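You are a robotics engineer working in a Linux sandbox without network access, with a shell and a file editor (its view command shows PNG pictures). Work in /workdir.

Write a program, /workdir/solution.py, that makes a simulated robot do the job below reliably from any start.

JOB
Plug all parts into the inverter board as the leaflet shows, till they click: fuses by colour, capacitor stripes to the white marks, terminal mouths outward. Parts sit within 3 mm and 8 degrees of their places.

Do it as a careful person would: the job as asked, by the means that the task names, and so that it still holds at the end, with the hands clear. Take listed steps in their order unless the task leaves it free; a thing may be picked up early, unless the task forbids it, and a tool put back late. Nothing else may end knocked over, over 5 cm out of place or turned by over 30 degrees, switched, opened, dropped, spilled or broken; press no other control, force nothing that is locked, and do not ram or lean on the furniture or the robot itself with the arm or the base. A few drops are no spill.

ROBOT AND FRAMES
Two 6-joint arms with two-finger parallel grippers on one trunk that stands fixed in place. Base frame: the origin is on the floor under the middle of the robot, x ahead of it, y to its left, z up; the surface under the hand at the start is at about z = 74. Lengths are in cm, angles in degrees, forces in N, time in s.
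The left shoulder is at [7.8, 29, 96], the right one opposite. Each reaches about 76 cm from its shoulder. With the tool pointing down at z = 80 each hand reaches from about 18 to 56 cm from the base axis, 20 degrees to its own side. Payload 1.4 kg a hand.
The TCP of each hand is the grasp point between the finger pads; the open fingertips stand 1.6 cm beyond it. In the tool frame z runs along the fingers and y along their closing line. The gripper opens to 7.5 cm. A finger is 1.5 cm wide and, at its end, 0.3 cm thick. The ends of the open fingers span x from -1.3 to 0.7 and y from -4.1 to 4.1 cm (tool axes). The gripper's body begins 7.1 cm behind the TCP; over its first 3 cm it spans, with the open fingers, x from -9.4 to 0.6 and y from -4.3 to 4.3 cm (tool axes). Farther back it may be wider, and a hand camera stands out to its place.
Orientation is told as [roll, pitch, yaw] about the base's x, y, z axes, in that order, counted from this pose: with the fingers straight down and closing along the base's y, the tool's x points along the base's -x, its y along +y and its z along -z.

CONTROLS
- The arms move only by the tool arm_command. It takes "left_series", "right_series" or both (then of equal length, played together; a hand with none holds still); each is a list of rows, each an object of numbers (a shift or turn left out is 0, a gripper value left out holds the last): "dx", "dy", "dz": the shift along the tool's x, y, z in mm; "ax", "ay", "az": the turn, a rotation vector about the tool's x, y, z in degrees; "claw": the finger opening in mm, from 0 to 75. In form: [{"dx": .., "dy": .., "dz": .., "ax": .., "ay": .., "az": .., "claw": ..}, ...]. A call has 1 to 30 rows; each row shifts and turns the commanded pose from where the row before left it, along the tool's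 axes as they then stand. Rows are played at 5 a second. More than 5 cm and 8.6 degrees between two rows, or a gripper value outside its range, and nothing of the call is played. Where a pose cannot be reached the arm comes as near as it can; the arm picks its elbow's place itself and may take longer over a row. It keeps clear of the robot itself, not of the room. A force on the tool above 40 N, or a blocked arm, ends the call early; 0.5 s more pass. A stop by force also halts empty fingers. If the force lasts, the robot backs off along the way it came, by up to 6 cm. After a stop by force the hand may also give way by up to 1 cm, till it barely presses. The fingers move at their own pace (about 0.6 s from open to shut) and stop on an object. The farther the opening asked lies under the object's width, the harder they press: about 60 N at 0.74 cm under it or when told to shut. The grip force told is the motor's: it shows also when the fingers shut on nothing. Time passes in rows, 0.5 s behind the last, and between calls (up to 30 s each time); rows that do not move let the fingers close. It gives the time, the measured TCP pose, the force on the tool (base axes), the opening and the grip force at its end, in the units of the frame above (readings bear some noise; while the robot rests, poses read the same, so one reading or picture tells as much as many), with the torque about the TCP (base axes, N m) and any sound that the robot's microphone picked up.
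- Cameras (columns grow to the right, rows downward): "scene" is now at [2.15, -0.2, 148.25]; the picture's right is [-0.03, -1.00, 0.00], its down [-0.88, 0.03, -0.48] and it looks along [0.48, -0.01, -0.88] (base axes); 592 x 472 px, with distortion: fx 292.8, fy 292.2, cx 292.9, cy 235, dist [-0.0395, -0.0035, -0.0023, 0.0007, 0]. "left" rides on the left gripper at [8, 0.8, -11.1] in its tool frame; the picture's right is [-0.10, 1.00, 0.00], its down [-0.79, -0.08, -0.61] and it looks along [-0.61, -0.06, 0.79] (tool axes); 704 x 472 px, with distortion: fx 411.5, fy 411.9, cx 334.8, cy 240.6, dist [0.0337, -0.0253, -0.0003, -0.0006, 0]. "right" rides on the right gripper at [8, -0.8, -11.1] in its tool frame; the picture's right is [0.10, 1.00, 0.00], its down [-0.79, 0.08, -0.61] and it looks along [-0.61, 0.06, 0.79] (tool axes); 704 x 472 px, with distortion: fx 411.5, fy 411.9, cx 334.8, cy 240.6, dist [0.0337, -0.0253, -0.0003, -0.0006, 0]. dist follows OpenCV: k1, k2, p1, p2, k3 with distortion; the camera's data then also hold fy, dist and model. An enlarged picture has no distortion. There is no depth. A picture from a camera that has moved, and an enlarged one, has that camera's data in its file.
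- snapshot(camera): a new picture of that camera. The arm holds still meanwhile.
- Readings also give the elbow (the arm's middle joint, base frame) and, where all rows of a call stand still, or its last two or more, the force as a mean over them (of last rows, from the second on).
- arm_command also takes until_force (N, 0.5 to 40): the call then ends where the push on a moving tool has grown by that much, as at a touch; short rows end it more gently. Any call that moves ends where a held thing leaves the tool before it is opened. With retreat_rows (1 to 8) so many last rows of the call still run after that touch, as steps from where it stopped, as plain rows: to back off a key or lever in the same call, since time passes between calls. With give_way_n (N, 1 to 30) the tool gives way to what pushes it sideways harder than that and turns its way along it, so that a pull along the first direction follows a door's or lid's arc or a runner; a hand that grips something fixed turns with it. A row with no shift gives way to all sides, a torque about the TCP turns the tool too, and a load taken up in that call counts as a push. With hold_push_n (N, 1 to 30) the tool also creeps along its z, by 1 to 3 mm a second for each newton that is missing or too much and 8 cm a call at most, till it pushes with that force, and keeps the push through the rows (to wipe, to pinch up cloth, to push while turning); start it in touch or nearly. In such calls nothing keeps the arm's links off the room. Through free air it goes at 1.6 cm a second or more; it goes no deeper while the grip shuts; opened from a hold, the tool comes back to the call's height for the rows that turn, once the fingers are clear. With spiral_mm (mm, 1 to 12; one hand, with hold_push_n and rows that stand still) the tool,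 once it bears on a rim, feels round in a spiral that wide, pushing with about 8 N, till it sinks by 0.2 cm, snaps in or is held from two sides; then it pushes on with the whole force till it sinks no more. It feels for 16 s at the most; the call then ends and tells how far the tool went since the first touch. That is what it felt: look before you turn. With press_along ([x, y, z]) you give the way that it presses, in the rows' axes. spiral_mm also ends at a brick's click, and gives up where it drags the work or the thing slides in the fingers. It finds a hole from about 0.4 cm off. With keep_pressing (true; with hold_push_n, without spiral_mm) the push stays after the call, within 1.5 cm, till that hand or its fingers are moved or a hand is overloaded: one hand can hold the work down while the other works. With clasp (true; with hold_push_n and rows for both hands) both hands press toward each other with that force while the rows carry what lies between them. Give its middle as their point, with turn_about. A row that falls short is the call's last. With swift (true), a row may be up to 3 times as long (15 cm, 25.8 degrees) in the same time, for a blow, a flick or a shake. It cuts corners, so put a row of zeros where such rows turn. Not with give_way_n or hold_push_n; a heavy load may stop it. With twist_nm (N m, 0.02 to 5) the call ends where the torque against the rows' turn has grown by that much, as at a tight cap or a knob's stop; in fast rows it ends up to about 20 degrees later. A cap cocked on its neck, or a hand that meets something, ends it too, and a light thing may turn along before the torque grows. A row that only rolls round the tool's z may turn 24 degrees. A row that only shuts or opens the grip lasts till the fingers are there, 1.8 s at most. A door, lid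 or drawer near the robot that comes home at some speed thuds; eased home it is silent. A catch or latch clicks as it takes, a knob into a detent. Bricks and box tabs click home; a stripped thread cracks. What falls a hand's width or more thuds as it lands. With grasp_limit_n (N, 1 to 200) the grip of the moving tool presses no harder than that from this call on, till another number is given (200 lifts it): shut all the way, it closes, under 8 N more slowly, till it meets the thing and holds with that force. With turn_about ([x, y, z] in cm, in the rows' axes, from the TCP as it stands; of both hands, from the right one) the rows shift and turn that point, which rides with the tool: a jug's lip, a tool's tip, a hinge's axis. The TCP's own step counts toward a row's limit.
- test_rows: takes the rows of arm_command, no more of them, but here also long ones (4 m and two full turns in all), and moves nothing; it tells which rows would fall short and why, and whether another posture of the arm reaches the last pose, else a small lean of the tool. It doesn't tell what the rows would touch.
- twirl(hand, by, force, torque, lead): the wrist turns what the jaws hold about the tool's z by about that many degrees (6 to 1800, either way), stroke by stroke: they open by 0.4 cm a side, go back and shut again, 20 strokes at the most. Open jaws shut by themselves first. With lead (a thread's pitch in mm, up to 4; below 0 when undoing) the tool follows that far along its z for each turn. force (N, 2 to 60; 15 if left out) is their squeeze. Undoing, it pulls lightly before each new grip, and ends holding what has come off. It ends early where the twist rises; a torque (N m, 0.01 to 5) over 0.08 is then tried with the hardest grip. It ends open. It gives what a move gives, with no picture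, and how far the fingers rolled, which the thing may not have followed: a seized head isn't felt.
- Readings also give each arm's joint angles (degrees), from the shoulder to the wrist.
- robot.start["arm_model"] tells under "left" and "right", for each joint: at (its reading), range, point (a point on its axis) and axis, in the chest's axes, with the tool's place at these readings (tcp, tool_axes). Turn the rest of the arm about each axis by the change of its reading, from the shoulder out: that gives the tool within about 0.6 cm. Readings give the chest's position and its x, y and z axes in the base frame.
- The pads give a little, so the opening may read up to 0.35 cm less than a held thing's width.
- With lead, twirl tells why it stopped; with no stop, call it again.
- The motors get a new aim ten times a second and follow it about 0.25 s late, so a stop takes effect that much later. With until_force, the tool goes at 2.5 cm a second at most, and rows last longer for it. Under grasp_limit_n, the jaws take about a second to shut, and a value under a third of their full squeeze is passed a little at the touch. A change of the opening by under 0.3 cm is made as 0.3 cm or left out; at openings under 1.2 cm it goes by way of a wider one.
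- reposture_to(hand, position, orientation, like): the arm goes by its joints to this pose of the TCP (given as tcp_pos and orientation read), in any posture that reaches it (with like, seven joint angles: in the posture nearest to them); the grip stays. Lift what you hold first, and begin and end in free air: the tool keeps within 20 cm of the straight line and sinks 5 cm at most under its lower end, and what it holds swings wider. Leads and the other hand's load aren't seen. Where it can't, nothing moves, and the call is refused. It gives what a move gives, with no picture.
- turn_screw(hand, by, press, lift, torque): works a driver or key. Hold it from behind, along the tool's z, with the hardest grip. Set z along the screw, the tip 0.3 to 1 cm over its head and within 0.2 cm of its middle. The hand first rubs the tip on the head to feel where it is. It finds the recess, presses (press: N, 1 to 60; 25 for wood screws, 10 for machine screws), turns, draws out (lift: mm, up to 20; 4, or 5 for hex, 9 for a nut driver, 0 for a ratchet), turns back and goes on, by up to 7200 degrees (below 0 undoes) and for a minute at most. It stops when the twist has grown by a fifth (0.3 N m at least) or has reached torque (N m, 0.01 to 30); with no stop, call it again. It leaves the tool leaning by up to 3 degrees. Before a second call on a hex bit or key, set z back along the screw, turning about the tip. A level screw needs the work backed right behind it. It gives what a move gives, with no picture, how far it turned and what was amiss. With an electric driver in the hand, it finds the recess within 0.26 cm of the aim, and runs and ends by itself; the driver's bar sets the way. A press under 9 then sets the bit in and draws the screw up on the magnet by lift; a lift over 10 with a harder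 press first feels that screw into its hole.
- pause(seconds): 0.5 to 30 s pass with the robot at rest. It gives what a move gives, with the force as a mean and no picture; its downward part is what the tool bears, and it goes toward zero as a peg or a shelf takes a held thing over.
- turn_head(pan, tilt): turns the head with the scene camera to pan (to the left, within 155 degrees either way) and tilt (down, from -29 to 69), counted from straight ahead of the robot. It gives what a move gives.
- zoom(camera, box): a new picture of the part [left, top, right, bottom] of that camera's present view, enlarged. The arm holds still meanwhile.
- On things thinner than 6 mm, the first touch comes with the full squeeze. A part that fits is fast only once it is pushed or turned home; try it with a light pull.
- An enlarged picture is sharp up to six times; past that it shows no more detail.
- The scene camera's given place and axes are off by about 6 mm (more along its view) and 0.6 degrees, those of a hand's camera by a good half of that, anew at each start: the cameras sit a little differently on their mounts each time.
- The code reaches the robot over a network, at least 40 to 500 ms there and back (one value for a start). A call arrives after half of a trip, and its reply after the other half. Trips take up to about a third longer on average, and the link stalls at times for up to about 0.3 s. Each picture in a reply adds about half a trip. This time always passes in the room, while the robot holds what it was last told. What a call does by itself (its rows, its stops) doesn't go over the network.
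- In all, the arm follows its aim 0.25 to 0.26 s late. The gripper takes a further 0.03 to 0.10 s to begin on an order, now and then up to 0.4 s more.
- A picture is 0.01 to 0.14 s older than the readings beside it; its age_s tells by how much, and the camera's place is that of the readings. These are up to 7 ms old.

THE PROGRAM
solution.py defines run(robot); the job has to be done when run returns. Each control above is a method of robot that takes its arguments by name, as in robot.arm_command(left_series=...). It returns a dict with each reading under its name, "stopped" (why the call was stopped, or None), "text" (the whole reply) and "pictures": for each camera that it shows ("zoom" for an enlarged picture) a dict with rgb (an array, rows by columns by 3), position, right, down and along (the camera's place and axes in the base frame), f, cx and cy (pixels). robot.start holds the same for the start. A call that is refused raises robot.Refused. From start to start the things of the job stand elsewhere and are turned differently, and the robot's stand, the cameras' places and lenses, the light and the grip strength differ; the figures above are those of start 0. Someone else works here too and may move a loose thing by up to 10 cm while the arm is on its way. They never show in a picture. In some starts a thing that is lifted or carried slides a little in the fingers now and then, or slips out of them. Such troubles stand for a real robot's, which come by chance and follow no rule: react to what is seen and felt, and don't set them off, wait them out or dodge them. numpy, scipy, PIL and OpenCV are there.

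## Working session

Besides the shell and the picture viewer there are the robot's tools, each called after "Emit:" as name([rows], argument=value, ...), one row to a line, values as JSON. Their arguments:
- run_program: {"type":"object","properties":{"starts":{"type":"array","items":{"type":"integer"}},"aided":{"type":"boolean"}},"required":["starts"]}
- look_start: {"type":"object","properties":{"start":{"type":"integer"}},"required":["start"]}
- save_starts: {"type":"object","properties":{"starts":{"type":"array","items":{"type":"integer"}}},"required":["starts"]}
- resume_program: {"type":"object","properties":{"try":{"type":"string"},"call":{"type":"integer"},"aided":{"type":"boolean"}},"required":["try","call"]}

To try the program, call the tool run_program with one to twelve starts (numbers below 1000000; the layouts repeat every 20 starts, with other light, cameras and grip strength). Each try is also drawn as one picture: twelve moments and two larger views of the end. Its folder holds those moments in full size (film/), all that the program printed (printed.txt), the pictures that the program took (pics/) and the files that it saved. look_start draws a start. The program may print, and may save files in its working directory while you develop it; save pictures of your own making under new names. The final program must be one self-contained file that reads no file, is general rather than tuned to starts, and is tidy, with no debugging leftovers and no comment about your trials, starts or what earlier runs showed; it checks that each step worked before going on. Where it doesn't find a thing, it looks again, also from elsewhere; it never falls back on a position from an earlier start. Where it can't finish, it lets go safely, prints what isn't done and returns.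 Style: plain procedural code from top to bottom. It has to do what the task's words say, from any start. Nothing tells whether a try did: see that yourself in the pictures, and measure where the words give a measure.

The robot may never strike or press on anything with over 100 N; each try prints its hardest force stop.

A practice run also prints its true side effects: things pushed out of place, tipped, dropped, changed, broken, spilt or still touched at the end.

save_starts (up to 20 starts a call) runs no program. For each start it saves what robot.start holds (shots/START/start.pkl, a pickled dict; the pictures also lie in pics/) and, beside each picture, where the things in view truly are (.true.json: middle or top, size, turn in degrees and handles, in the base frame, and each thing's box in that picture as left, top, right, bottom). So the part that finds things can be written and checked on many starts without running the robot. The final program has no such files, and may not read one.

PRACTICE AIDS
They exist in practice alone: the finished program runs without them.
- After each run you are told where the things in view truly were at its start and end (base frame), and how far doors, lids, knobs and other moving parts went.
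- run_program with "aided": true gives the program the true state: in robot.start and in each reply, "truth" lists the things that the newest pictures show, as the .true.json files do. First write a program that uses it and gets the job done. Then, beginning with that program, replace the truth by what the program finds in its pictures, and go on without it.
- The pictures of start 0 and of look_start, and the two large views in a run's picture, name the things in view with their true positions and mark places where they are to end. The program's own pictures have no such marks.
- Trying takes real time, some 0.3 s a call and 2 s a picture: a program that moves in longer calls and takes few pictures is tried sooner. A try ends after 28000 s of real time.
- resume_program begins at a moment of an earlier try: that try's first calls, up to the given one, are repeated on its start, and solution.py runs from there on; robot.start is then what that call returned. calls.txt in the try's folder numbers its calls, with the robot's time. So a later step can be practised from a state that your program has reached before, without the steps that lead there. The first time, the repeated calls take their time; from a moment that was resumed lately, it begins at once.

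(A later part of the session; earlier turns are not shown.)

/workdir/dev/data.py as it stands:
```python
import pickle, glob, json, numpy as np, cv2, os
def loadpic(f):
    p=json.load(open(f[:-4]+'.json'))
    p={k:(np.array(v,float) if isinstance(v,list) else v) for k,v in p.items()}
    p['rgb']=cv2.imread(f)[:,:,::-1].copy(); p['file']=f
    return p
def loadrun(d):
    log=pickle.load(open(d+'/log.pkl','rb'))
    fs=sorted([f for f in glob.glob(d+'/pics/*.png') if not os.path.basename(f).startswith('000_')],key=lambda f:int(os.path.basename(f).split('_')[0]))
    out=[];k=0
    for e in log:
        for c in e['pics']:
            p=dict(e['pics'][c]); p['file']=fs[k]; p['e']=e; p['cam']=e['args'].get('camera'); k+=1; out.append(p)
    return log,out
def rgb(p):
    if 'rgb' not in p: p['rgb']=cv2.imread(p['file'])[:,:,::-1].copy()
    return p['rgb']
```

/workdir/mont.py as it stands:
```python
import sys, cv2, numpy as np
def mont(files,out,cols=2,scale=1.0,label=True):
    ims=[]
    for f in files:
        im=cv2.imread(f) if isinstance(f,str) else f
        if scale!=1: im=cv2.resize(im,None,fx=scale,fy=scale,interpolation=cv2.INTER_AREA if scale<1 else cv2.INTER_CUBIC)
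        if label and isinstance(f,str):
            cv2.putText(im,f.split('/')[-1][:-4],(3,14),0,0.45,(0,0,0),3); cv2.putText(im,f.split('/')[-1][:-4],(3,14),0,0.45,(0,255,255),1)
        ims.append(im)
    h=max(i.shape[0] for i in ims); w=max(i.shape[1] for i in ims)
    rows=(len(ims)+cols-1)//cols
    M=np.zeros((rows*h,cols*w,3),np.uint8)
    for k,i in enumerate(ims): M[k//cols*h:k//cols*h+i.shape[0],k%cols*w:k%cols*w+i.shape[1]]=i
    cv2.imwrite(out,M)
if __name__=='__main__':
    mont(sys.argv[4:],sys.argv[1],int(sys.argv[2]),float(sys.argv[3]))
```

Emit:
run_program(starts=[3,8,14,6])

```text
start 3: the program ran to its end; ended at 261 s after 123 calls; force stops 0; side effects: inv choke on the floor; picture: runs/017_start3/film.png
truly, at the start (base frame, cm): smoothing capacitor middle [51.3, 28.6, 77.0], turned -90.0 degrees; smoothing capacitor middle [30.9, 15.3, 75.2], turned 156.0 degrees; smoothing capacitor middle [44.1, 21.8, 77.0], turned -90.0 degrees; heat sink middle [55.5, -10.1, 75.2], turned 71.0 degrees; drive transformer middle [73.2, -25.2, 75.5], turned -169.0 degrees; ring choke middle [28.5, 1.6, 74.8], turned 37.0 degrees; changeover relay middle [57.8, -19.4, 75.0], turned -110.0 degrees; changeover relay middle [30.1, -11.3, 75.0], turned -144.0 degrees; blade fuse middle [29.7, 28.6, 75.9], turned -90.0 degrees; blade fuse middle [36.6, 35.5, 74.4], turned 57.0 degrees; blade fuse middle [25.6, 14.1, 74.4], turned -137.0 degrees; driver module middle [34.5, -20.7, 76.4], turned -85.0 degrees; terminal plug middle [42.3, -26.9, 75.9], turned -85.0 degrees; terminal plug middle [28.0, -28.2, 75.9], turned -85.0 degrees; parts holder middle [40.5, 25.2, 74.7], turned -90.0 degrees; parts holder middle [38.4, -23.8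, 74.7], turned -85.0 degrees
truly, at the end (base frame, cm): smoothing capacitor middle [51.3, 28.6, 77.0], turned -90.0 degrees; smoothing capacitor middle [30.9, 15.3, 75.2], turned 156.0 degrees; smoothing capacitor middle [44.1, 21.8, 77.0], turned -90.0 degrees; heat sink middle [55.5, -10.1, 75.2], turned 71.0 degrees; drive transformer middle [73.2, -25.2, 75.5], turned -169.0 degrees; ring choke middle [18.3, 42.5, 0.8], turned -71.0 degrees; changeover relay middle [57.8, -19.4, 75.0], turned -110.0 degrees; changeover relay middle [30.1, -11.3, 75.0], turned -144.0 degrees; blade fuse middle [29.7, 28.6, 75.9], turned -90.0 degrees; blade fuse middle [36.6, 35.5, 74.4], turned 57.0 degrees; blade fuse middle [25.6, 14.1, 74.4], turned -137.0 degrees; driver module middle [34.5, -20.7, 76.4], turned -85.0 degrees; terminal plug middle [42.3, -26.9, 75.9], turned -85.0 degrees; terminal plug middle [28.0, -28.2, 75.9], turned -85.0 degrees; multimeter middle [28.5, 56.5, 75.1], turned -90.0 degrees; tray middle [34.5, 44.0, 75.1], turned -90.0 degrees
Trying again: no place to lay the choke down
Trying again: no place to lay the choke down
Trying again: no place to lay the choke down
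Trying again: no place to lay the choke down
Trying again: no place to lay the choke down
Trying again: no place to lay the choke down
Trying again: no place to lay the choke down
Trying again: no place to lay the choke down
Trying again: no place to lay the choke down
Trying again: no place to lay the choke down
Trying again: no place to lay the choke down
Trying again: no place to lay the choke down
Trying again: no place to lay the choke down
Trying again: no place to lay the choke down
Trying again: no place to lay the choke down
Not plugged in: choke, transformer, capacitor, capacitor, capacitor, heat sink, driver, relay, relay, orange fuse, green fuse, yellow fuse, terminal, terminal

start 8: the program ran to its end; ended at 971 s after 440 calls; force stops 0; side effects: inv relay0 on the floor; picture: runs/017_start8/film.png
truly, at the start (base frame, cm): smoothing capacitor middle [54.9, 26.6, 75.2], turned -38.0 degrees; smoothing capacitor middle [31.9, 16.8, 77.0], turned -90.0 degrees; smoothing capacitor middle [41.7, 12.6, 75.2], turned 88.0 degrees; heat sink middle [60.0, -32.5, 75.2], turned -149.0 degrees; drive transformer middle [54.9, -15.6, 75.5], turned -103.0 degrees; ring choke middle [20.6, 0.3, 74.8], turned 11.0 degrees; changeover relay middle [54.4, -21.7, 75.0], turned 112.0 degrees; changeover relay middle [52.5, -4.3, 75.0], turned 161.0 degrees; blade fuse middle [26.9, 30.1, 74.4], turned 83.0 degrees; blade fuse middle [39.1, 23.6, 75.9], turned -90.0 degrees; blade fuse middle [24.7, 16.8, 75.9], turned -90.0 degrees; driver module middle [22.4, -15.6, 74.6], turned 6.0 degrees; terminal plug middle [36.9, -33.4, 75.9], turned -99.0 degrees; terminal plug middle [22.6, -31.2, 75.9], turned -99.0 degrees; parts holder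 middle [33.8, -29.5, 74.7], turned -99.0 degrees; parts holder middle [35.5, 20.2, 74.7], turned -90.0 degrees
truly, at the end (base frame, cm): smoothing capacitor middle [42.7, 0.7, 77.9], turned -90.0 degrees; smoothing capacitor middle [42.7, -4.1, 77.9], turned -90.0 degrees; smoothing capacitor middle [42.7, 5.5, 77.9], turned -90.0 degrees; heat sink middle [42.9, -11.0, 77.5], turned -90.0 degrees; drive transformer middle [37.3, 5.0, 77.4], turned -90.0 degrees; ring choke middle [19.4, 1.5, 74.8], turned 16.0 degrees; changeover relay middle [-99.9, -23.1, 1.0], turned 69.0 degrees; changeover relay middle [37.5, -6.5, 78.5], turned -90.0 degrees; blade fuse middle [26.9, 30.1, 74.4], turned 83.0 degrees; blade fuse middle [39.1, 23.6, 75.9], turned -90.0 degrees; blade fuse middle [24.7, 16.8, 75.9], turned -90.0 degrees; driver module middle [32.5, -9.6, 78.2], turned -90.0 degrees; terminal plug middle [36.9, -33.4, 75.9], turned -99.0 degrees; terminal plug middle [22.6, -31.2, 75.9], turned -99.0 degrees; multimeter middle [23.6, 51.5, 75.1], turned -90.0 degrees; fuse tin middle [34.0, 50.5, 75.0], turned -90.0 degrees
Trying again: the grip on the choke missed
Trying again: the choke is not where it was
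Trying again: the grip on the choke missed
Trying again: the grip on the choke missed
Trying again: the grip on the choke missed
Trying again: the capacitor is not where it was
Trying again: no place to lay the relay down
Trying again: no place to lay the relay down
Trying again: no place to lay the relay down
Trying again: no place to lay the relay down
Trying again: no place to lay the relay down
Trying again: no place to lay the relay down
Trying again: no place to lay the relay down
Trying again: no place to lay the relay down
Trying again: no place to lay the relay down
Trying again: no place to lay the relay down
Not plugged in: choke, relay, orange fuse, green fuse, yellow fuse, terminal, terminal

start 14: the program ran to its end; ended at 540 s after 255 calls; force stops 1, the hardest at 40 N; side effects: inv can0 on the floor; picture: runs/017_start14/film.png
truly, at the start (base frame, cm): smoothing capacitor middle [63.7, 31.8, 75.2], turned -9.0 degrees; smoothing capacitor middle [46.7, 13.6, 75.2], turned 88.0 degrees; smoothing capacitor middle [45.9, 18.3, 77.0], turned -88.0 degrees; heat sink middle [62.4, -11.3, 75.2], turned 18.0 degrees; drive transformer middle [49.1, -25.8, 76.5], turned -90.0 degrees; ring choke middle [30.2, -1.6, 74.8], turned 128.0 degrees; changeover relay middle [31.4, -12.9, 75.0], turned 67.0 degrees; changeover relay middle [43.7, -39.1, 75.0], turned 6.0 degrees; blade fuse middle [31.3, 24.5, 75.9], turned -88.0 degrees; blade fuse middle [45.7, 25.1, 75.9], turned -88.0 degrees; blade fuse middle [30.7, 11.2, 74.4], turned -28.0 degrees; driver module middle [61.7, -2.2, 74.6], turned -102.0 degrees; terminal plug middle [49.1, -32.6, 75.9], turned -90.0 degrees; terminal plug middle [32.3, -18.8, 74.8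], turned -89.0 degrees; multimeter middle [33.5, 51.5, 75.1], turned -90.0 degrees; tray middle [39.5, 39.0, 75.1], turned -90.0 degrees
truly, at the end (base frame, cm): smoothing capacitor middle [93.4, -114.8, 2.3], turned -2.0 degrees; smoothing capacitor middle [46.7, 13.6, 75.2], turned 88.0 degrees; smoothing capacitor middle [52.7, -4.2, 77.9], turned -90.0 degrees; heat sink middle [62.4, -11.3, 75.2], turned 18.0 degrees; drive transformer middle [47.3, 5.0, 77.4], turned -90.0 degrees; ring choke middle [47.3, -0.9, 77.7], turned -90.0 degrees; changeover relay middle [31.4, -12.9, 75.0], turned 67.0 degrees; changeover relay middle [43.7, -39.1, 75.0], turned 6.0 degrees; blade fuse middle [31.3, 24.5, 75.9], turned -88.0 degrees; blade fuse middle [45.7, 25.1, 75.9], turned -88.0 degrees; blade fuse middle [30.7, 11.2, 74.4], turned -28.0 degrees; driver module middle [61.7, -2.2, 74.6], turned -102.0 degrees; terminal plug middle [49.1, -32.6, 75.9], turned -90.0 degrees; terminal plug middle [32.3, -18.8, 74.8], turned -89.0 degrees; multimeter middle [33.5, 51.5, 75.1], turned -90.0 degrees; tray middle [39.5, 39.0, 75.1], turned -90.0 degrees
Trying again: the left arm was stopped: stopped in row 3 (left hand): the force on the tool passed its limit at 40 N (the readings are from after the stop); the commanded pose is now the measured one
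Trying again: no place to lay the capacitor down
Trying again: no place to lay the capacitor down
Trying again: no place to lay the capacitor down
Trying again: no place to lay the capacitor down
Trying again: no place to lay the capacitor down
Trying again: no place to lay the capacitor down
Trying again: no place to lay the capacitor down
Trying again: no place to lay the capacitor down
Trying again: no place to lay the capacitor down
Trying again: no place to lay the capacitor down
Trying again: no place to lay the capacitor down
Trying again: no place to lay the capacitor down
Trying again: no place to lay the capacitor down
Trying again: no place to lay the capacitor down
Trying again: no place to lay the capacitor down
Not plugged in: capacitor, capacitor, heat sink, driver, relay, relay, orange fuse, green fuse, yellow fuse, terminal, terminal

start 6: the program ran to its end; ended at 225 s after 126 calls; force stops 0; side effects: inv choke on the floor; picture: runs/017_start6/film.png
truly, at the start (base frame, cm): smoothing capacitor middle [61.6, 9.7, 75.2], turned -177.0 degrees; smoothing capacitor middle [38.7, 10.8, 77.0], turned -89.0 degrees; smoothing capacitor middle [45.9, 10.8, 77.0], turned -89.0 degrees; heat sink middle [62.8, -1.3, 75.2], turned -89.0 degrees; drive transformer middle [33.1, -14.6, 75.5], turned -105.0 degrees; ring choke middle [42.2, 24.6, 74.8], turned 145.0 degrees; changeover relay middle [36.9, -23.7, 75.4], turned -43.0 degrees; blade fuse middle [31.5, 17.5, 75.9], turned -89.0 degrees; blade fuse middle [62.3, 25.6, 74.4], turned 16.0 degrees; blade fuse middle [31.5, 10.7, 75.9], turned -89.0 degrees; driver module middle [37.0, -5.5, 74.9], turned -111.0 degrees; terminal plug middle [49.1, -38.5, 75.9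], turned -86.0 degrees; terminal plug middle [29.1, -22.5, 74.8], turned -175.0 degrees; multimeter middle [33.5, 46.5, 75.1], turned -90.0 degrees; tray middle [39.5, 34.0, 75.1], turned -90.0 degrees; fuse tin middle [44.0, 45.5, 75.0], turned -90.0 degrees
truly, at the end (base frame, cm): smoothing capacitor middle [61.6, 9.7, 75.2], turned -177.0 degrees; smoothing capacitor middle [38.7, 10.8, 77.0], turned -89.0 degrees; smoothing capacitor middle [45.9, 10.8, 77.0], turned -89.0 degrees; heat sink middle [62.8, -1.3, 75.2], turned -89.0 degrees; drive transformer middle [33.1, -14.6, 75.5], turned -105.0 degrees; ring choke middle [5.5, -50.4, 0.8], turned -178.0 degrees; changeover relay middle [36.9, -23.7, 75.4], turned -43.0 degrees; changeover relay middle [69.7, -29.6, 75.0], turned -56.0 degrees; blade fuse middle [31.5, 17.5, 75.9], turned -89.0 degrees; blade fuse middle [62.3, 25.6, 74.4], turned 16.0 degrees; blade fuse middle [31.5, 10.7, 75.9], turned -89.0 degrees; driver module middle [37.0, -5.5, 74.9], turned -111.0 degrees; terminal plug middle [49.1, -38.5, 75.9], turned -86.0 degrees; terminal plug middle [29.1, -22.5, 74.8], turned -175.0 degrees; multimeter middle [33.5, 46.5, 75.1], turned -90.0 degrees; parts holder middle [45.2, -35.3, 74.7], turned -86.0 degrees
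Trying again: no place to lay the choke down
Trying again: no place to lay the choke down
Trying again: no place to lay the choke down
Trying again: no place to lay the choke down
Trying again: no place to lay the choke down
Trying again: no place to lay the choke down
Trying again: no place to lay the choke down
Trying again: no place to lay the choke down
Trying again: no place to lay the choke down
Trying again: no place to lay the choke down
Trying again: no place to lay the choke down
Trying again: no place to lay the choke down
Trying again: no place to lay the choke down
Trying again: no place to lay the choke down
Trying again: no place to lay the choke down
Not plugged in: choke, transformer, capacitor, capacitor, capacitor, heat sink, driver, relay, relay, orange fuse, green fuse, yellow fuse, terminal, terminal
```

```bash
cd /workdir; for s in 3 6; do echo "== $s"; grep -v "found\|text" runs/017_start$s/out.txt | cut -c1-230 | head -24; done; cat src/s8*
```

```text
== 3
[66 100s]   survey done; missing set()
[67 100s]   label hues [29 139 57]
[67 100s] FETCH choke right cost 3.07 at [30 1.77 75] lean 0.26 w 3.40
[70 157s]   examine choke 0.91 [0.09 -.00 -.09 .65 -1.18 1.24]
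[71 160s]   half way [0.05 -.00 -.02 -.14 .02 .16] F=[0 1 3] open 5.90
[72 162s]   close_in [-.02 -.02 .02 -.14 .02 .02] F=[1 0 2]
[73 164s]   gripped 3.28 of 3.40
[75 166s]   held choke gap 3.28 [0.63 .70] [0.64 .72] [0.54 .68] [0.51 .65] [0.64 .72]
[75 166s]      moved 0.72 [-.03 .03 -.09 .77 .11 .07]
[75 166s] OPTIONS choke right direct 12.05 handover 2.71 limit 12.05
[77 174s]   held choke gap 3.28 [0.47 .52] [0.47 .53] [0.47 .53] [0.30 .48] [0.40 .52]
[77 174s]      moved 0.52 [0.03 .01 .01 .11 -.09 -.05]
[79 181s]   taker sees 0.50 [-.07 -.02 -.10 -.29 -.05 -.45] q [19 36 94 61 58 76] [54 12 150 -40 85 -88] rooms [0.61 .61 .61 .66]
[81 186s]   half way [-.01 .04 .05 -.07 .20 -.04] F=[0 4 2] open 4.00
[82 188s]   close_in [0.01 -.20 .04 .21 .00 -.03] F=[-2  4  3]
[83 189s]   taken 1.42 of 1.50 F=[-2  5  3] giver moved [-.01 .04 -.14]
[87 197s]   held choke gap 1.40 [0.41 .45] [0.44 .50] [0.44 .56] [0.38 .48] [0.24 .43]
[87 197s]      moved 0.56 [-.03 -.02 -.08 .04 -4.85 .02]
[87 197s] OPTIONS choke left direct 1.10 handover None limit 12.05
[89 202s]   held choke gap 1.40 [0.26 .29] [0.25 .28] [0.25 .28] [0.16 .25] [0.08 .25]
[89 202s]      moved 0.29 [-.02 -.00 .01 -.05 .17 .06]
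[89 202s]   seat [0.05 .06 -.04 .31 .19 -.07] q [41 57 56 71 92 -50] lean 3.67
[89 202s] TROUBLE no place to lay the choke down
[90 205s] TROUBLE no place to lay the choke down
== 6
[69 88s]   survey done; missing set()
[70 88s]   label hues [28 140 56]
[70 88s] FETCH choke left cost 3.12 at [41 24 75] lean 8.91 w 3.40
[72 134s]   examine choke 0.92 [0.21 -.03 .10 -1.21 2.38 -1.50]
[73 136s]   half way [0.06 .03 -.09 -.18 .06 -.05] F=[1 0 2] open 5.90
[74 138s]   close_in [0.02 .05 .00 -.13 .07 -.20] F=[-2 -1  2]
[75 140s]   gripped 3.26 of 3.40
[77 142s]   held choke gap 3.26 [0.57 .63] [0.58 .66] [0.58 .66] [0.47 .59] [0.27 .47]
[77 142s]      moved 0.66 [-.00 .06 .08 1.13 .08 .03]
[77 142s] OPTIONS choke left direct 12.05 handover 2.63 limit 12.05
[79 149s]   held choke gap 3.26 [0.52 .57] [0.51 .58] [0.51 .61] [0.51 .58] [0.17 .41]
[79 149s]      moved 0.57 [0.01 .01 .02 -.01 -.22 -.07]
[82 157s]   taker sees 0.39 [-.02 .10 -.01 .04 -.02 -.30] q [11 44 101 49 31 60] [58 11 131 -6.51 94 -100] rooms [0.44 .44 .47 .47]
[84 161s]   half way [0.06 .03 -.07 -.14 .02 -.17] F=[-3 -4  0] open 3.96
[85 163s]   close_in [-.09 .02 .03 .17 .03 -.09] F=[-4 -3  2]
[86 164s]   taken 1.43 of 1.50 F=[-4 -5  1] giver moved [-.04 -.06 -.05]
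[90 171s]   held choke gap 1.41 [0.36 .42] [0.42 .48] [0.37 .50] [0.25 .47] [0.24 .45]
[90 171s]      moved 0.48 [0.07 -.04 -.03 -.06 .88 .00]
[90 171s] OPTIONS choke right direct 0.25 handover None limit 12.05
[92 175s]   held choke gap 1.41 [0.17 .19] [0.22 .26] [0.11 .20] [0.00 .17] [0.22 .26]
[92 175s]      moved 0.26 [0.05 -.01 .11 -.03 .62 -.09]
[92 175s]   seat [-.13 .04 -.03 .06 .05 .08] q [34 58 55 65 88 -54] lean 0.76
[92 175s] TROUBLE no place to lay the choke down
[93 177s] TROUBLE no place to lay the choke down


# ---------------------------------------------------------------- choosing grasps
# A grasp is the tool's pose in the part's frame, with the width between the fingers and a cost; lower is better.

PAD = np.array([(x, 0, z) for z in np.arange(1.375, -1.3, -0.25)
                for x in np.arange(0.45, np.interp(z, (-1.33, 1.5), (-2.6, -0.73)), -0.25)])
PAD_POINT = pose([0.15, 0, -1.05])  # from the point that is gripped to the TCP
BACK = pose([0, 0, -3.6])           # from a grasp to where its approach begins
SPARE = 0.5                         # room on each side of a part for fingers that let it go
SPARES = (1.25, 1, 0.75, 0.5, 0.35)  # the same for fingers that take it, as far as there is room
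SIGHT_LINE = np.array([(8 * share, 0, 1.5 - 12.6 * share, 1.3 - share) for share in np.arange(0.15, 0.8, 0.1)])


def stations(low, high):
    reach = max((high - low) / 2 - 0.5, 0.15)
    return (low + high) / 2 + np.linspace(-reach, reach, 2 * int(np.ceil(min(reach / 0.45, 3))) + 1)


def grasps_of(kind):
    """All grasps with the pads flat on two faces of a part. 'aside' is the grip's distance from the part's z axis."""
    if not hasattr(kind, 'grasps'):
        table = []
        spins = [turn(z=spin) for spin in (range(0, 90, 15) if kind is KINDS['capacitor'] else [0])]
        for axis, angle, flip in itertools.product((0, 1), range(0, 360, 10), (1, -1)):
            low, high = kind.faces[axis].min(0), kind.faces[axis].max(0)
            y = flip * np.eye(3)[axis]
            z = rot(y * angle) @ [0, 0, -1]
            points = box(*[(0,) if k == axis else stations(low[k], high[k]) for k in range(3)])
            G = np.tile(pose(R=np.c_[np.cross(y, z), y, z]) @ PAD_POINT, (len(points), 1, 1))
            pad = carry(G[0], PAD) + points[:, None]
            G[:, :3, 3] += points
            on = ((pad > low) & (pad < high)).all(-1)
            area, centre = on.sum(1) / 16, (pad * on[..., None]).sum(1) / np.maximum(on.sum(1), 1)[:, None]
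            cost = 3 * np.maximum(1 - area / 2.4, 0) ** 2 + 0.4 * norm(centre - [0, 0, kind.size[2] / 2]) ** 2
            columns = np.full(len(G), high[axis] - low[axis]), cost, norm(centre[:, :2])
            table += [[column[area > 0.7] for column in (spin @ G, *columns)] for spin in spins]
        kind.grasps = SimpleNamespace(**dict(zip(('pose', 'width', 'cost', 'aside'), map(np.concatenate, zip(*table)))))
    return kind.grasps


def loose_grasps(kind, T):
    """Grasps from any side, also askew, banked or near an end: good enough to move a resting part to a better place."""
    corners, centre = carry(T, kind.model.corners), middle(kind, T)
    bottom, top = corners[:, 2].min(), corners[:, 2].max()
    yaw, bank, lean, aside, depth = box(range(0, 360, 10), (0, -10, 10), range(-60, 61, 6), np.arange(-1.6, 1.7, 0.8),
                                        (1.3, 0.6)).T
    yaw += np.degrees(np.arctan2(*T[1::-1, abs(T[2, :3]).argmin()]))
    level = Rotation.from_euler('Z', yaw[:, None], degrees=True).as_matrix()
    spans = (carry(T, part_balls(kind)[:, :3]) - centre) @ level
    low, high = spans.min(1), spans.max(1)
    width, rise = (high - low)[:, 1], np.sin(np.radians(abs(bank)))
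    G = np.tile(np.eye(4), (len(yaw), 1, 1))
    G[:, :3, :3] = Rotation.from_euler('ZXY', np.c_[yaw, bank, lean], degrees=True).as_matrix() @ DOWN
    G[:, :3, 3] = centre + level[:, :, 1] * (high + low)[:, 1:2] / 2 + level[:, :, 0] * aside[:, None]
    tips = 0.55 + 0.006 * abs(lean)
    G[:, 2, 3] = np.maximum(top - depth, bottom + tips + (width / 2 + 0.4) * rise)
    overlap = top - G[:, 2, 3] + tips - width / 2 * rise
    along = abs(level[:, :, 1] @ T[:3, :3])
    askew, on_pins = np.degrees(np.arccos(np.minimum(along.max(1), 1))), along[:, 2] > 0.7
    cost = 3 + (askew / 15) ** 2 * (1 + abs(aside)) + on_pins + 2 * abs(aside) + 12 * rise + 2 * np.maximum(1.5 - overlap, 0)
    k = (overlap > 0.3) & (aside > low[:, 0] + 0.4) & (aside < high[:, 0] - 0.4) & (cost < 20)
    return SimpleNamespace(pose=inv(T) @ G[k] @ PAD_POINT, width=width[k], cost=cost[k])


def strain(hand, poses):
    """The cost of the arm's posture at each pose: it moves finely only well within its reach."""
    q = rough_joints(hand, poses)
    cost = (np.maximum(14 - slack(q), 0) / 8) ** 2 + (np.maximum(44 - q[..., 2], 0) / 14) ** 2
    return np.where(slack(q) > 1, cost, np.inf)


def lean(poses):
    return np.degrees(np.arccos(np.clip(-poses[..., 2, 2], -1, 1)))


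def squeeze(room, scant, ample, least=None):
    """The cost of having only so much room."""
    cost = 4 * (np.maximum(ample - room, 0) / (ample - scant)) ** 2
    return np.where(room > (scant if least is None else least), cost, np.inf)


def best_of(hand, grasps, cost, room_cost, count):
    """The cheapest grasps, as (cost, hand, pose, width); the room round them is checked only as far as needed."""
    order, chosen = np.argsort(cost)[:np.isfinite(cost).sum()], []
    for first in range(0, len(order), 150):
        some = order[first:first + 150]
        if len(chosen) >= count and cost[some[0]] > chosen[count - 1][0]:
            break
        chosen += [(c, hand, grasps.pose[k], grasps.width[k]) for k, c in zip(some, cost[some] + room_cost(some)) if c < 99]
        chosen.sort(key=lambda c: c[0])
    return chosen[:count]


def round_about(part, point):
    """The obstacles near a point. What is right under it is sunk a little, since the fingertips may touch that."""
    blocks = []
    for T, half, name in near(obstacles(part), point, 24):
        under = abs(T[2, 3] + half[2] - floor_at(point)) < 0.01
        blocks.append((pose([0, 0, -0.45 * under]) @ T, half, name))
    return blocks


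def pick_costs(poses, widths, blocks, spares):
    """The cost of going down on a part at each pose, for each room to spare beside the fingers."""
    costs = []
    for spare in spares:
        balls = np.concatenate([placed(P, hand_balls(widths + 2 * spare)) for P in (poses, poses @ BACK)], 1)
        costs.append(squeeze(clearance(balls, blocks), 0.1, 0.55, -0.25) + (0.45 / spare) ** 2
                     + 2 * np.maximum(1.6 - clearance(balls, [STAND]), 0))
    return np.array(costs)


def picks(part, T, hand, grasps, count):
    """The best grasps with which a hand can take a part that rests at T."""
    poses, blocks = T @ grasps.pose, round_about(part, middle(part.kind, T))
    cost = grasps.cost + np.where((lean(poses) < 66) & (grasps.width < 6), (lean(poses) / 25) ** 2, np.inf)
    cost += np.max([strain(hand, P) for P in (poses, poses @ BACK, pose([0, 0, 1.5]) @ poses)], axis=0)
    for miss in S.misses:
        cost += 4 * (norm(poses[:, :3, 3] - miss[:3, 3]) + 4 * norm(poses[:, :3, 0] - miss[:3, 0]) < 1.3)
    return best_of(hand, grasps, cost, lambda k: pick_costs(poses[k], grasps.width[k], blocks, SPARES[2::2]).min(0),
                   count)


def seatings(part, target, hand, grasps, count):
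    """The best grasps with which a hand can plug a part in."""
    poses, blocks = target @ grasps.pose, near(obstacles(part), target[:3, 3], 24)
    cost = grasps.cost + 3 * grasps.aside ** 2 + np.where(lean(poses) < 43, (lean(poses) / 20) ** 2, np.inf)
    cost += 1.5 * np.maximum(strain(hand, poses), strain(hand, pose([0, 0, 3]) @ poses))

    def room_cost(k):
        room = [clearance(placed(poses[k], hand_balls(grasps.width[k] + 2 * s)), blocks) for s in (0, SPARE)]
        return squeeze(np.minimum(*room), 0.2, 0.7) + 1.5 * np.clip(-clearance(placed(poses[k], SIGHT_LINE), blocks), 0, 1)

    return best_of(hand, grasps, cost, room_cost, count)


def between_hands(A, a_width, B, b_width, spare=SPARE):
    """The room between two hands with grasps A and B (stacks) on one part, while the one or the other is open."""
    room = np.full(len(A), 9.)
    for a, b in ((a_width, b_width + 2 * spare), (a_width + 2 * SPARE, b_width)):
        for P, p, Q, q in ((A, a, B, b), (B, b, A, a)):
            k = room > 0
            x, y, z, radius = placed(np.linalg.inv(P[k]) @ Q[k], hand_balls(q[k])).T
            for n, faces in enumerate(SHUT_HAND):
                points = np.array([x, abs(y) - p[k] / 2 * (n < 3), z, np.ones_like(x)], np.float32)
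                room[k] = np.minimum(room[k], (np.tensordot(faces, points, 1).max(0) - radius).min(0))
    k = room > 0
    room[k] = np.minimum(room[k], apart(placed(A[k], BODY_BALLS), placed(B[k], BODY_BALLS)) - 1)
    return room


SHUT_HAND = [faces.astype(np.float32) for faces in hand_solids(0)[3:]]
MEETINGS = np.array([pose(place, R) for place in box((30, 36, 42), (-7, 0, 7), (85, 89, 94))
                     for R in Rotation.random(1200, random_state=0).as_matrix()])


def meeting(part, giver, A, B):
    """Where a hand with grasp A can give a part to the other with grasp B: (cost, the part's pose)."""
    taker, blocks = OTHER[giver], obstacles(part)
    cost = strain(giver, MEETINGS @ A) + (MEETINGS[:, 2, 3] - 85) / 6 + abs(MEETINGS[:, 0, 3] - 38) / 12
    poses, cost = MEETINGS[cost < 9], cost[cost < 9]
    cost += np.max([strain(taker, poses @ B), strain(taker, poses @ B @ BACK), strain(giver, poses @ A @ BACK)], axis=0)
    for k in np.argsort(cost)[:min(60, np.isfinite(cost).sum())]:
        arms = [np.vstack([arm_balls(hand, rough_joints(hand, poses[k] @ G)), placed(poses[k] @ G, BODY_BALLS),
                           placed(poses[k] @ G @ BACK, BODY_BALLS)]) for hand, G in ((giver, A), (taker, B))]
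        if clearance(np.vstack(arms), blocks) > 2.5 and min(apart(arms[0][:7], arms[1]), apart(arms[0], arms[1][:7])) > 3:
            return cost[k], poses[k]
    return np.inf, None


def handover(part, takes, seats, limit):
    """The best pair of a grasp that takes a part and one of the other hand that seats it: (cost, take, seat, where)."""
    best, fitting = (limit, None, None, None), []
    if not takes or not seats:
        return best
    (a_cost, _, A, a_width), (b_cost, _, B, b_width) = (map(np.array, zip(*grasps)) for grasps in (takes, seats))
    cost = a_cost[:, None] + b_cost + np.where(A[:, :3, 2] @ B[:, :3, 2].T < 0.45, 2, np.inf)
    order = np.argsort(cost, axis=None)[:min((cost < limit).sum(), 9000)]
    for first in range(0, len(order), 300):
        i, j = np.unravel_index(order[first:first + 300], cost.shape)
        if len(fitting) > 20 and cost[i[0], j[0]] > fitting[0][0]:
            break
        total = cost[i, j] + squeeze(between_hands(A[i], a_width[i], B[j], b_width[j], 0.7), 0.1, 0.6)
        fitting = sorted(fitting + [f for f in zip(total, i, j) if f[0] < limit])
    tried = []
    for total, i, j in fitting:
        relative = A[i, :3, :3].T @ B[j, :3, :3]
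        if total < best[0] and len(tried) < 6 and all(abs(relative - R).max() > 0.3 for R in tried):
            tried.append(relative)
            extra, where = meeting(part, takes[i][1], A[i], B[j])
            best = min(best, (total + extra, takes[i], seats[j], where), key=lambda b: b[0])
    return best


def plan_pick(part, T, seats):
    """The best way to take a part that rests at T, straight to its place or by the other hand: (cost, grasp)."""
    best, grasps = (40, None), grasps_of(part.kind)
    for hand in HANDS:
        if seats[hand]:
            cost, _, G, width = map(np.array, zip(*seats[hand]))
            direct = picks(part, T, hand, SimpleNamespace(pose=G, width=width, cost=cost), 1)
            best = min([best] + [(take[0], take) for take in direct], key=lambda b: b[0])
    for hand in HANDS:
        if seats[OTHER[hand]] and best[0] > seats[OTHER[hand]][0][0] + 2:
            pair = handover(part, picks(part, T, hand, grasps, 120), seats[OTHER[hand]], best[0])
            best = pair[:2] if pair[1] else best
    return best


def all_seatings(part, target):
    return {hand: seatings(part, target, hand, grasps_of(part.kind), 160) for hand in HANDS}


def detour_cost(part, seats):
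    """The cost of laying a part down and taking it anew."""
    return 9 + 3 * part.laid + min([seats[hand][0][0] for hand in HANDS if seats[hand]], default=np.inf)


def plan_fetch(part, seats):
    """As plan_pick; but where that is poor, a grasp with which the part can be laid down somewhere better."""
    best, detour = plan_pick(part, part.pose, seats), detour_cost(part, seats)
    for hand, grasps in itertools.product(HANDS, (grasps_of(part.kind), loose_grasps(part.kind, part.pose))):
        if best[0] > detour:
            best = min([best] + [(take[0] + detour, take) for take in picks(part, part.pose, hand, grasps, 1)],
                       key=lambda b: b[0])
    return best


def plan_laying(part, seats, width):
    """Where a held part is best laid down so that it can be taken anew. Returns its pose there."""
    hand, G, kind = part.hand, inv(part.hold), part.kind
    inner = shaped(S.bench, cv2.MORPH_ERODE, 9)[::12, ::12]
    poses = []
    for x, y, _ in PLAN[::12, ::12][inner & (PLAN[::12, ::12, 0] > 23) & (PLAN[::12, ::12, 0] < 58)]:
        floors = {floor_at(corner) for corner in box(5, 5, (0,)) + [x, y, 0]}
        if len(floors) == 1 and max(floors) < FOAM_Z + 0.2 and abs(y) < 26:
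            poses.append(pose([x, y, max(floors) - TABLE_Z]))
    rests = [T for T, _ in resting_poses(kind, TABLE_Z) if T[2, 2] < 0.9 and lean(T @ G) < 64]
    poses = (np.array(poses)[:, None] @ np.array(rests[::2] or [np.eye(4)])).reshape(-1, 4, 4)
    wanted = OTHER[min(HANDS, key=lambda h: seats[h][0][0] if seats[h] else 99)]
    cost = np.maximum(strain(hand, poses @ G), strain(hand, poses @ G @ BACK)) + (lean(poses @ G) / 30) ** 2
    cost += abs(norm(poses[:, :2, 3] - [6, 30 * SIDE[wanted]]) - 34) / 5 + 2 * (poses[:, 2, kind.flat] < 0.9)
    things = [b for b in obstacles(part) if b[2] not in ('bench', 'holder')]
    found = []
    for k in np.argsort(cost)[:min(np.isfinite(cost).sum(), 1500)]:
        T = poses[k]
        if len(found) < 8 and all(norm(T[:3, 3] - F[:3, 3]) > 9 or abs(T - F)[:3, :3].max() > 0.8 for _, F in found) \
                and clearance(placed(T, part_balls(kind)), things) > 2.2 \
                and clearance(placed(T @ G, hand_balls(7.5)), [STAND]) > 1.8 \
                and clearance(placed(T @ G, hand_balls(width + 2 * SPARE)), round_about(part, middle(kind, T))) > 0.15:
            found.append((0.3 * cost[k] + plan_pick(part, T, seats)[0], T))
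    if not found:
        raise Trouble('no place to lay the %s down' % part.name)
    return min(found, key=lambda f: f[0])[1]
```

```bash
cd /workdir; ls runs/017_start3/o* runs/017_start6/o*; rm -f tmp/m.png; python3 mont.py tmp/m.png 4 1 runs/017_start3/o0075_held.jpg runs/017_start3/o0077_held.jpg runs/017_start3/o0087_held.jpg runs/017_start3/o0089_held.jpg runs/017_start6/o0077_held.jpg runs/017_start6/o0082_taker.jpg runs/017_start6/o0090_held.jpg runs/017_start6/o0092_held.jpg
```

```text
runs/017_start3/o0070_examine.jpg
runs/017_start3/o0075_held.jpg
runs/017_start3/o0077_held.jpg
runs/017_start3/o0079_taker.jpg
runs/017_start3/o0087_held.jpg
runs/017_start3/o0089_held.jpg
runs/017_start3/o0101_inspect.jpg
runs/017_start3/o0102_inspect.jpg
runs/017_start3/o0108_inspect.jpg
runs/017_start3/o0109_inspect.jpg
runs/017_start3/o0110_inspect.jpg
runs/017_start3/o0111_inspect.jpg
runs/017_start3/o0112_inspect.jpg
runs/017_start3/o0113_inspect.jpg
runs/017_start3/o0114_inspect.jpg
runs/017_start3/o0115_inspect.jpg
runs/017_start3/o0116_inspect.jpg
runs/017_start3/o0117_inspect.jpg
runs/017_start3/out.txt
runs/017_start6/o0072_examine.jpg
runs/017_start6/o0077_held.jpg
runs/017_start6/o0079_held.jpg
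runs/017_start6/o0082_taker.jpg
runs/017_start6/o0090_held.jpg
runs/017_start6/o0092_held.jpg
runs/017_start6/o0104_inspect.jpg
runs/017_start6/o0105_inspect.jpg
runs/017_start6/o0111_inspect.jpg
runs/017_start6/o0112_inspect.jpg
runs/017_start6/o0113_inspect.jpg
runs/017_start6/o0114_inspect.jpg
runs/017_start6/o0115_inspect.jpg
runs/017_start6/o0116_inspect.jpg
runs/017_start6/o0117_inspect.jpg
runs/017_start6/o0118_inspect.jpg
runs/017_start6/o0119_inspect.jpg
runs/017_start6/o0120_inspect.jpg
runs/017_start6/out.txt
```

View /workdir/tmp/m.png

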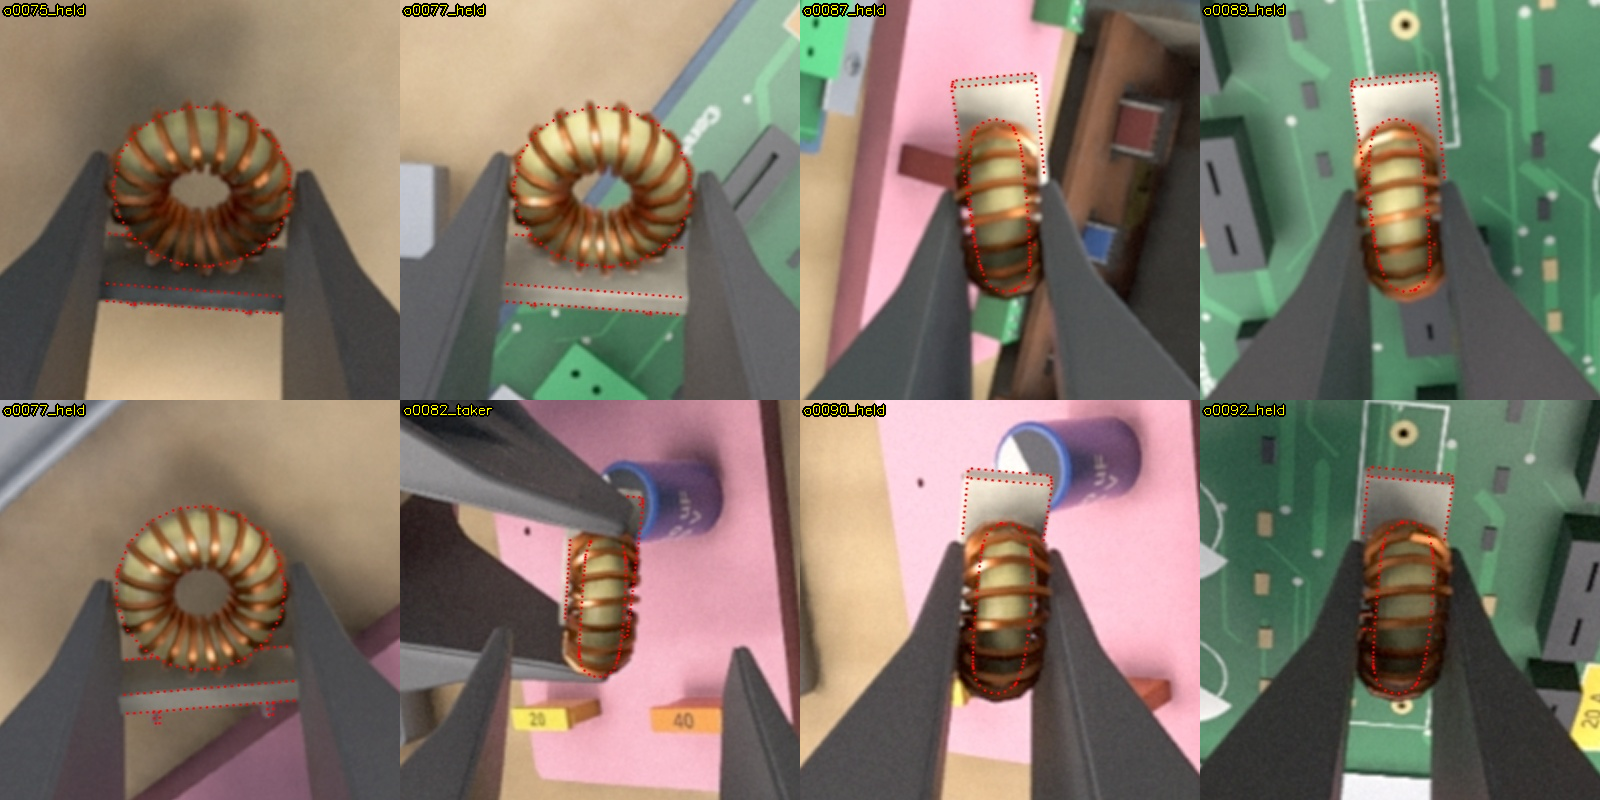

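```bash
cd /workdir; cat dev/lib.py | head -60; sed -n 60,197p src/s3*
```

```text
import sys,glob,pickle,json,os
sys.path.insert(0,'/workdir/dev')
exec(''.join(open(f).read() for f in sorted(glob.glob('/workdir/src/s*.py'))))
from data import *
np.set_printoptions(precision=2,suppress=True,linewidth=200)
_t=open('/workdir/dev/tail.py').read(); exec(_t[_t.index('def overlay'):])
def named(truth):
    out=[];n=0
    for q in truth:
        if q['name'] in TN:
            name=TN[q['name']]
            if 'fuse' in name: name=('yellow','green','orange')[n]+' fuse'; n+=1
            out.append((name,truth_pose(q)))
    return out
def shot_truth(s):
    d=json.load(open(glob.glob('/workdir/shots/%d/pics/*scene.true.json'%(s%20))[0])); return d if isinstance(d,list) else d['things']
def runpics(d):
    out=[]
    ps=sorted(glob.glob(d+'/p[0-9]*.pkl'),key=lambda f:int(os.path.basename(f)[1:-4]))
    fs=sorted([f for f in glob.glob(d+'/pics/*.png') if not os.path.basename(f).startswith('000_')],key=lambda f:int(os.path.basename(f).split('_')[0]))
    if len(fs)==len(ps)+1: del fs[3]
    byn={int(os.path.basename(f).split('_')[0]):f for f in fs}
    for f,g in zip(ps,fs):
        n=int(os.path.basename(f)[1:-4]); t=pickle.load(open(f,'rb')); p=t[0]; p['file']=g; p['n']=n; p['tools'],p['parts'],p['board']=t[1:4]; out.append(p)
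    return out
def moves(d):
    out={}
    with open(d+'/moves.pkl','rb') as f:
        while True:
            try: n,st,stop=pickle.load(f); out[n]=st
            except EOFError: return out
def pic_at(d,n):
    """Picture of call n with its state restored into S."""
    ps=sorted(glob.glob(d+'/p[0-9]*.pkl')); fs=sorted([f for f in glob.glob(d+'/pics/*.png') if not os.path.basename(f).startswith('000_')],key=lambda f:int(os.path.basename(f).split('_')[0]))
    k=[int(os.path.basename(f)[1:-4]) for f in ps].index(n); t=pickle.load(open(ps[k],'rb')); p=t[0]
    same=[f for f in fs if norm(np.array(json.load(open(f[:-4]+'.json'))['position'])-p['position'])<1e-3 and abs(json.load(open(f[:-4]+'.json'))['f']-p['f'])<.5 and norm(np.array(json.load(open(f[:-4]+'.json'))['along'])-p['along'])<1e-4] if 0 else None
    tt=[i for i,f in enumerate(ps) if True]; uniq=[]; 
    cl=[l.split() for l in open(d+'/calls.txt')]
    p['file']=None; p['tools'],parts,S.board,_,S.balance,S.fixtures=t[1:7]
    for f in fs:
        j=json.load(open(f[:-4]+'.json'))
        if 'position' in j and norm(np.array(j['position'])-p['position'])<.006 and norm(np.array(j['along'])-p['along'])<2e-3 and abs(j.get('f',j.get('fx',0))-p['f'])<1: p['file']=f; break
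    rgb(p); S.parts=[SimpleNamespace(name=a,kind=KINDS[a],pose=T,hand=h,hold=H,seated=s,firm=True,laid=0) for a,T,h,H,s in parts]
    globals()['tool']=lambda h:p['tools'][h][0]; globals()['gap']=lambda h:p['tools'][h][1]
    p['hiders']=hiders(); return p
def unhidden(rows, model, pic, T):
    rows = rows[in_frame(pic, carry(T, rows[:, :3]))]
    eye = carry(inv(T), pic['pose'][:3, 3])
    rows = rows[~hidden(rows[:, :3], eye, model.solids)]
    return rows[~hidden(carry(T, rows[:, :3]), pic['pose'][:3, 3], pic['hiders'])]


def seen_edges(model, pic, T):
    """The outlines and creases of a model at pose T that the picture should show."""
    rows = model.edges
    view = unit(carry(inv(T), pic['pose'][:3, 3]) - rows[:, :3])
    a, b = (view * rows[:, 6:9]).sum(1), (view * rows[:, 9:12]).sum(1)
    crease = ((rows[:, 6:9] * rows[:, 9:12]).sum(1) < 0.6) & (a > 0.06) & (b > 0.06)
    return unhidden(rows[((a > 0) != (b > 0)) | crease], model, pic, T)


def seen_skin(model, pic, T):
    """Skin rows that the picture should show, with how squarely they face it in the last column."""
    rows = model.skin.copy()
    rows[:, 7] = (unit(carry(inv(T), pic['pose'][:3, 3]) - rows[:, :3]) * rows[:, 3:6]).sum(1)
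    return unhidden(rows[rows[:, 7] > 0.15], model, pic, T)


def edge_pixels(pic, T, rows):
    """Camera-frame places, pixels, normals in the picture and weights of edge rows."""
    T = inv(pic['pose']) @ T
    C = carry(T, rows[:, :3])
    uv = lens(pic, C)
    along = lens(pic, C + 0.01 * rows[:, 3:6] @ T[:3, :3].T) - uv
    length = norm(along) + 1e-9
    weight = np.minimum(1, length * C[:, 2] / pic['f'] / 0.007) * rows[:, 12]
    return C, uv, along[:, ::-1] * [-1, 1] / length[:, None], weight


def log_colours(pic):
    if 'log' not in pic:
        pic['log'] = np.log(cv2.GaussianBlur(pic['rgb'].astype(np.float32), (0, 0), 0.7) + 25)
    return pic['log']


def nearest_edges(pic, uv, normals, reach):
    """How far along each normal the picture has an edge, and how clear that edge is."""
    d = np.arange(-np.ceil(2 * reach) - 2, np.ceil(2 * reach) + 2.1, 0.5)
    places = (uv[:, None] + d[:, None] * normals[:, None]).astype(np.float32)
    aside = (normals[:, None, ::-1] * [1.2, -1.2]).astype(np.float32)
    profile = np.exp(sum(cv2.remap(log_colours(pic), places + s * aside, None, cv2.INTER_LINEAR,
                                   borderMode=cv2.BORDER_REPLICATE) for s in (-1, 0, 1)) / 3)
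    slope, d = norm(profile[:, 3:] - profile[:, :-3]) / 1.5, (d[3:] + d[:-3]) / 2
    clear = slope / (slope + 0.025 * (profile[:, 3:] + profile[:, :-3]).mean(2))
    clear[:, 1:-1] *= (slope[:, 1:-1] >= slope[:, :-2]) & (slope[:, 1:-1] > slope[:, 2:])
    k = (clear * np.exp(-0.5 * (d / reach) ** 2))[:, 1:-1].argmax(1) + 1
    i = np.arange(len(k))
    a, b, c = slope[i, k - 1], slope[i, k], slope[i, k + 1]
    return d[k] + 0.25 * np.clip((a - c) / (a - 2 * b + c - 1e-6), -1, 1), clear[i, k] ** 2


def fit(model, pics, T, sigma, prior=None, frame=np.eye(4), reaches=(4, 3, 2, 1.5, 1.2, 1.2)):
    """Moves a model from pose T onto the edges in the pictures.

    sigma: how far it may stray from the prior pose, as a nudge of the given frame of the model.
    Returns the pose, the information matrix of that nudge and the share of edges that match.
    """
    prior = T if prior is None else prior
    stiffness = np.diag(1 / np.square(sigma))
    for n, reach in enumerate(reaches):
        if n % 2 == 0:
            views = [(pic, rows) for pic in pics for rows in [seen_edges(model, pic, T)] if len(rows) > 9]
        if not views:
            return T, np.zeros((6, 6)), 0.
        table = []
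        for pic, rows in views:
            C, uv, normals, weight = edge_pixels(pic, T, rows)
            F = inv(pic['pose']) @ T @ frame
            g = pic['f'] / C[:, 2:] * np.c_[normals, -(normals * C[:, :2]).sum(1) / C[:, 2]]
            table.append(np.column_stack([g @ F[:3, :3], np.radians(np.cross(C - F[:3, 3], g)) @ F[:3, :3],
                                          *nearest_edges(pic, uv, normals, reach), weight]))
        table = np.vstack(table)
        J, (miss, clear, weight) = table[:, :6], table[:, 6:].T
        pull, step = stiffness @ offset(prior @ frame, T @ frame), np.zeros(6)
        for width in (1, 0.6, 0.45, 0.45):
            w = weight * clear / (1 + ((miss - J @ step) / (reach * width)) ** 2) ** 2 * 0.6 / reach ** 2
            information = J.T @ (J * w[:, None])
            step = np.linalg.solve(information + stiffness, J.T @ (w * miss) - pull)
        T = nudge(T @ frame, step) @ inv(frame)
    return T, information, (weight * clear * np.exp(-0.5 * ((miss - J @ step) / 0.9) ** 2)).sum() / weight.sum()


def edge_field(pic, blur):
    """The direction (as a doubled angle) and clearness of the edges at each pixel."""
    if ('field', blur) not in pic:
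        gx, gy = (cv2.Sobel(log_colours(pic), -1, *order, scale=1 / 8) for order in ((1, 0), (0, 1)))
        xx, yy, xy = (gx * gx).sum(2), (gy * gy).sum(2), (gx * gy).sum(2)
        field = np.dstack([xx - yy, 2 * xy]) / (xx + yy + 0.005)[..., None]
        pic['field', blur] = cv2.GaussianBlur(field, (0, 0), blur).reshape(-1, 2) * np.float32(np.hypot(1, blur / 1.2))
    return pic['field', blur]


def shift_grid(radius, step):
    line = np.arange(-(radius // step), radius // step + 1) * step
    grid = np.stack(np.meshgrid(line, line), -1).reshape(-1, 2)
    return grid[norm(grid) <= radius + 0.5].astype(int)


def shifted_pixels(pic, uv, shifts):
    height, width = pic['rgb'].shape[:2]
    u, v = np.rint(uv).astype(int).T[:, :, None]
    return np.clip(v + shifts[:, 1], 0, height - 1) * width + np.clip(u + shifts[:, 0], 0, width - 1)


def edge_scores(model, pic, T, shifts, blur):
    """How well the model's edges lie on the picture's, for each shift in pixels."""
    rows = seen_edges(model, pic, T)
    if len(rows) < 10:
        return np.zeros(len(shifts))
    _, uv, normals, weight = edge_pixels(pic, T, rows[::len(rows) // 300 + 1])
    field, i = edge_field(pic, blur), shifted_pixels(pic, uv, shifts)
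    x, y = normals.T
    return ((weight * (x * x - y * y)) @ field[i, 0] + (weight * 2 * x * y) @ field[i, 1]) / weight.sum()


def swung(pic, T, shift):
    """Pose T, swung about the camera so that it appears shifted by so many pixels."""
    middle, eye = np.array(pic['rgb'].shape[1::-1]) / 2, pic['pose'][:3, 3]
    swing = rot(np.degrees(np.cross(sight(pic, middle), sight(pic, middle + shift))))
    return pose(eye - swing @ eye, swing) @ T


def search(model, pic, guesses, radius, sigma, keep=2):
    """Looks for a large model round several guessed poses and fits the best of them."""
    shifts, found = shift_grid(radius, 4), []
    for T in guesses:
        scores = edge_scores(model, pic, T, shifts, 2.5)
        found.append((scores.max(), swung(pic, T, shifts[scores.argmax()])))
    fits = []
    for _, T in sorted(found, key=lambda f: -f[0])[:keep]:
        T = fit(model, [pic], T, sigma, reaches=(8, 8, 6, 5, 4, 3))[0]
        fits.append(fit(model, [pic], T, sigma, reaches=(3, 2, 2, 1.5, 1.2, 1.2)))
    return max(fits, key=lambda f: f[2])
```

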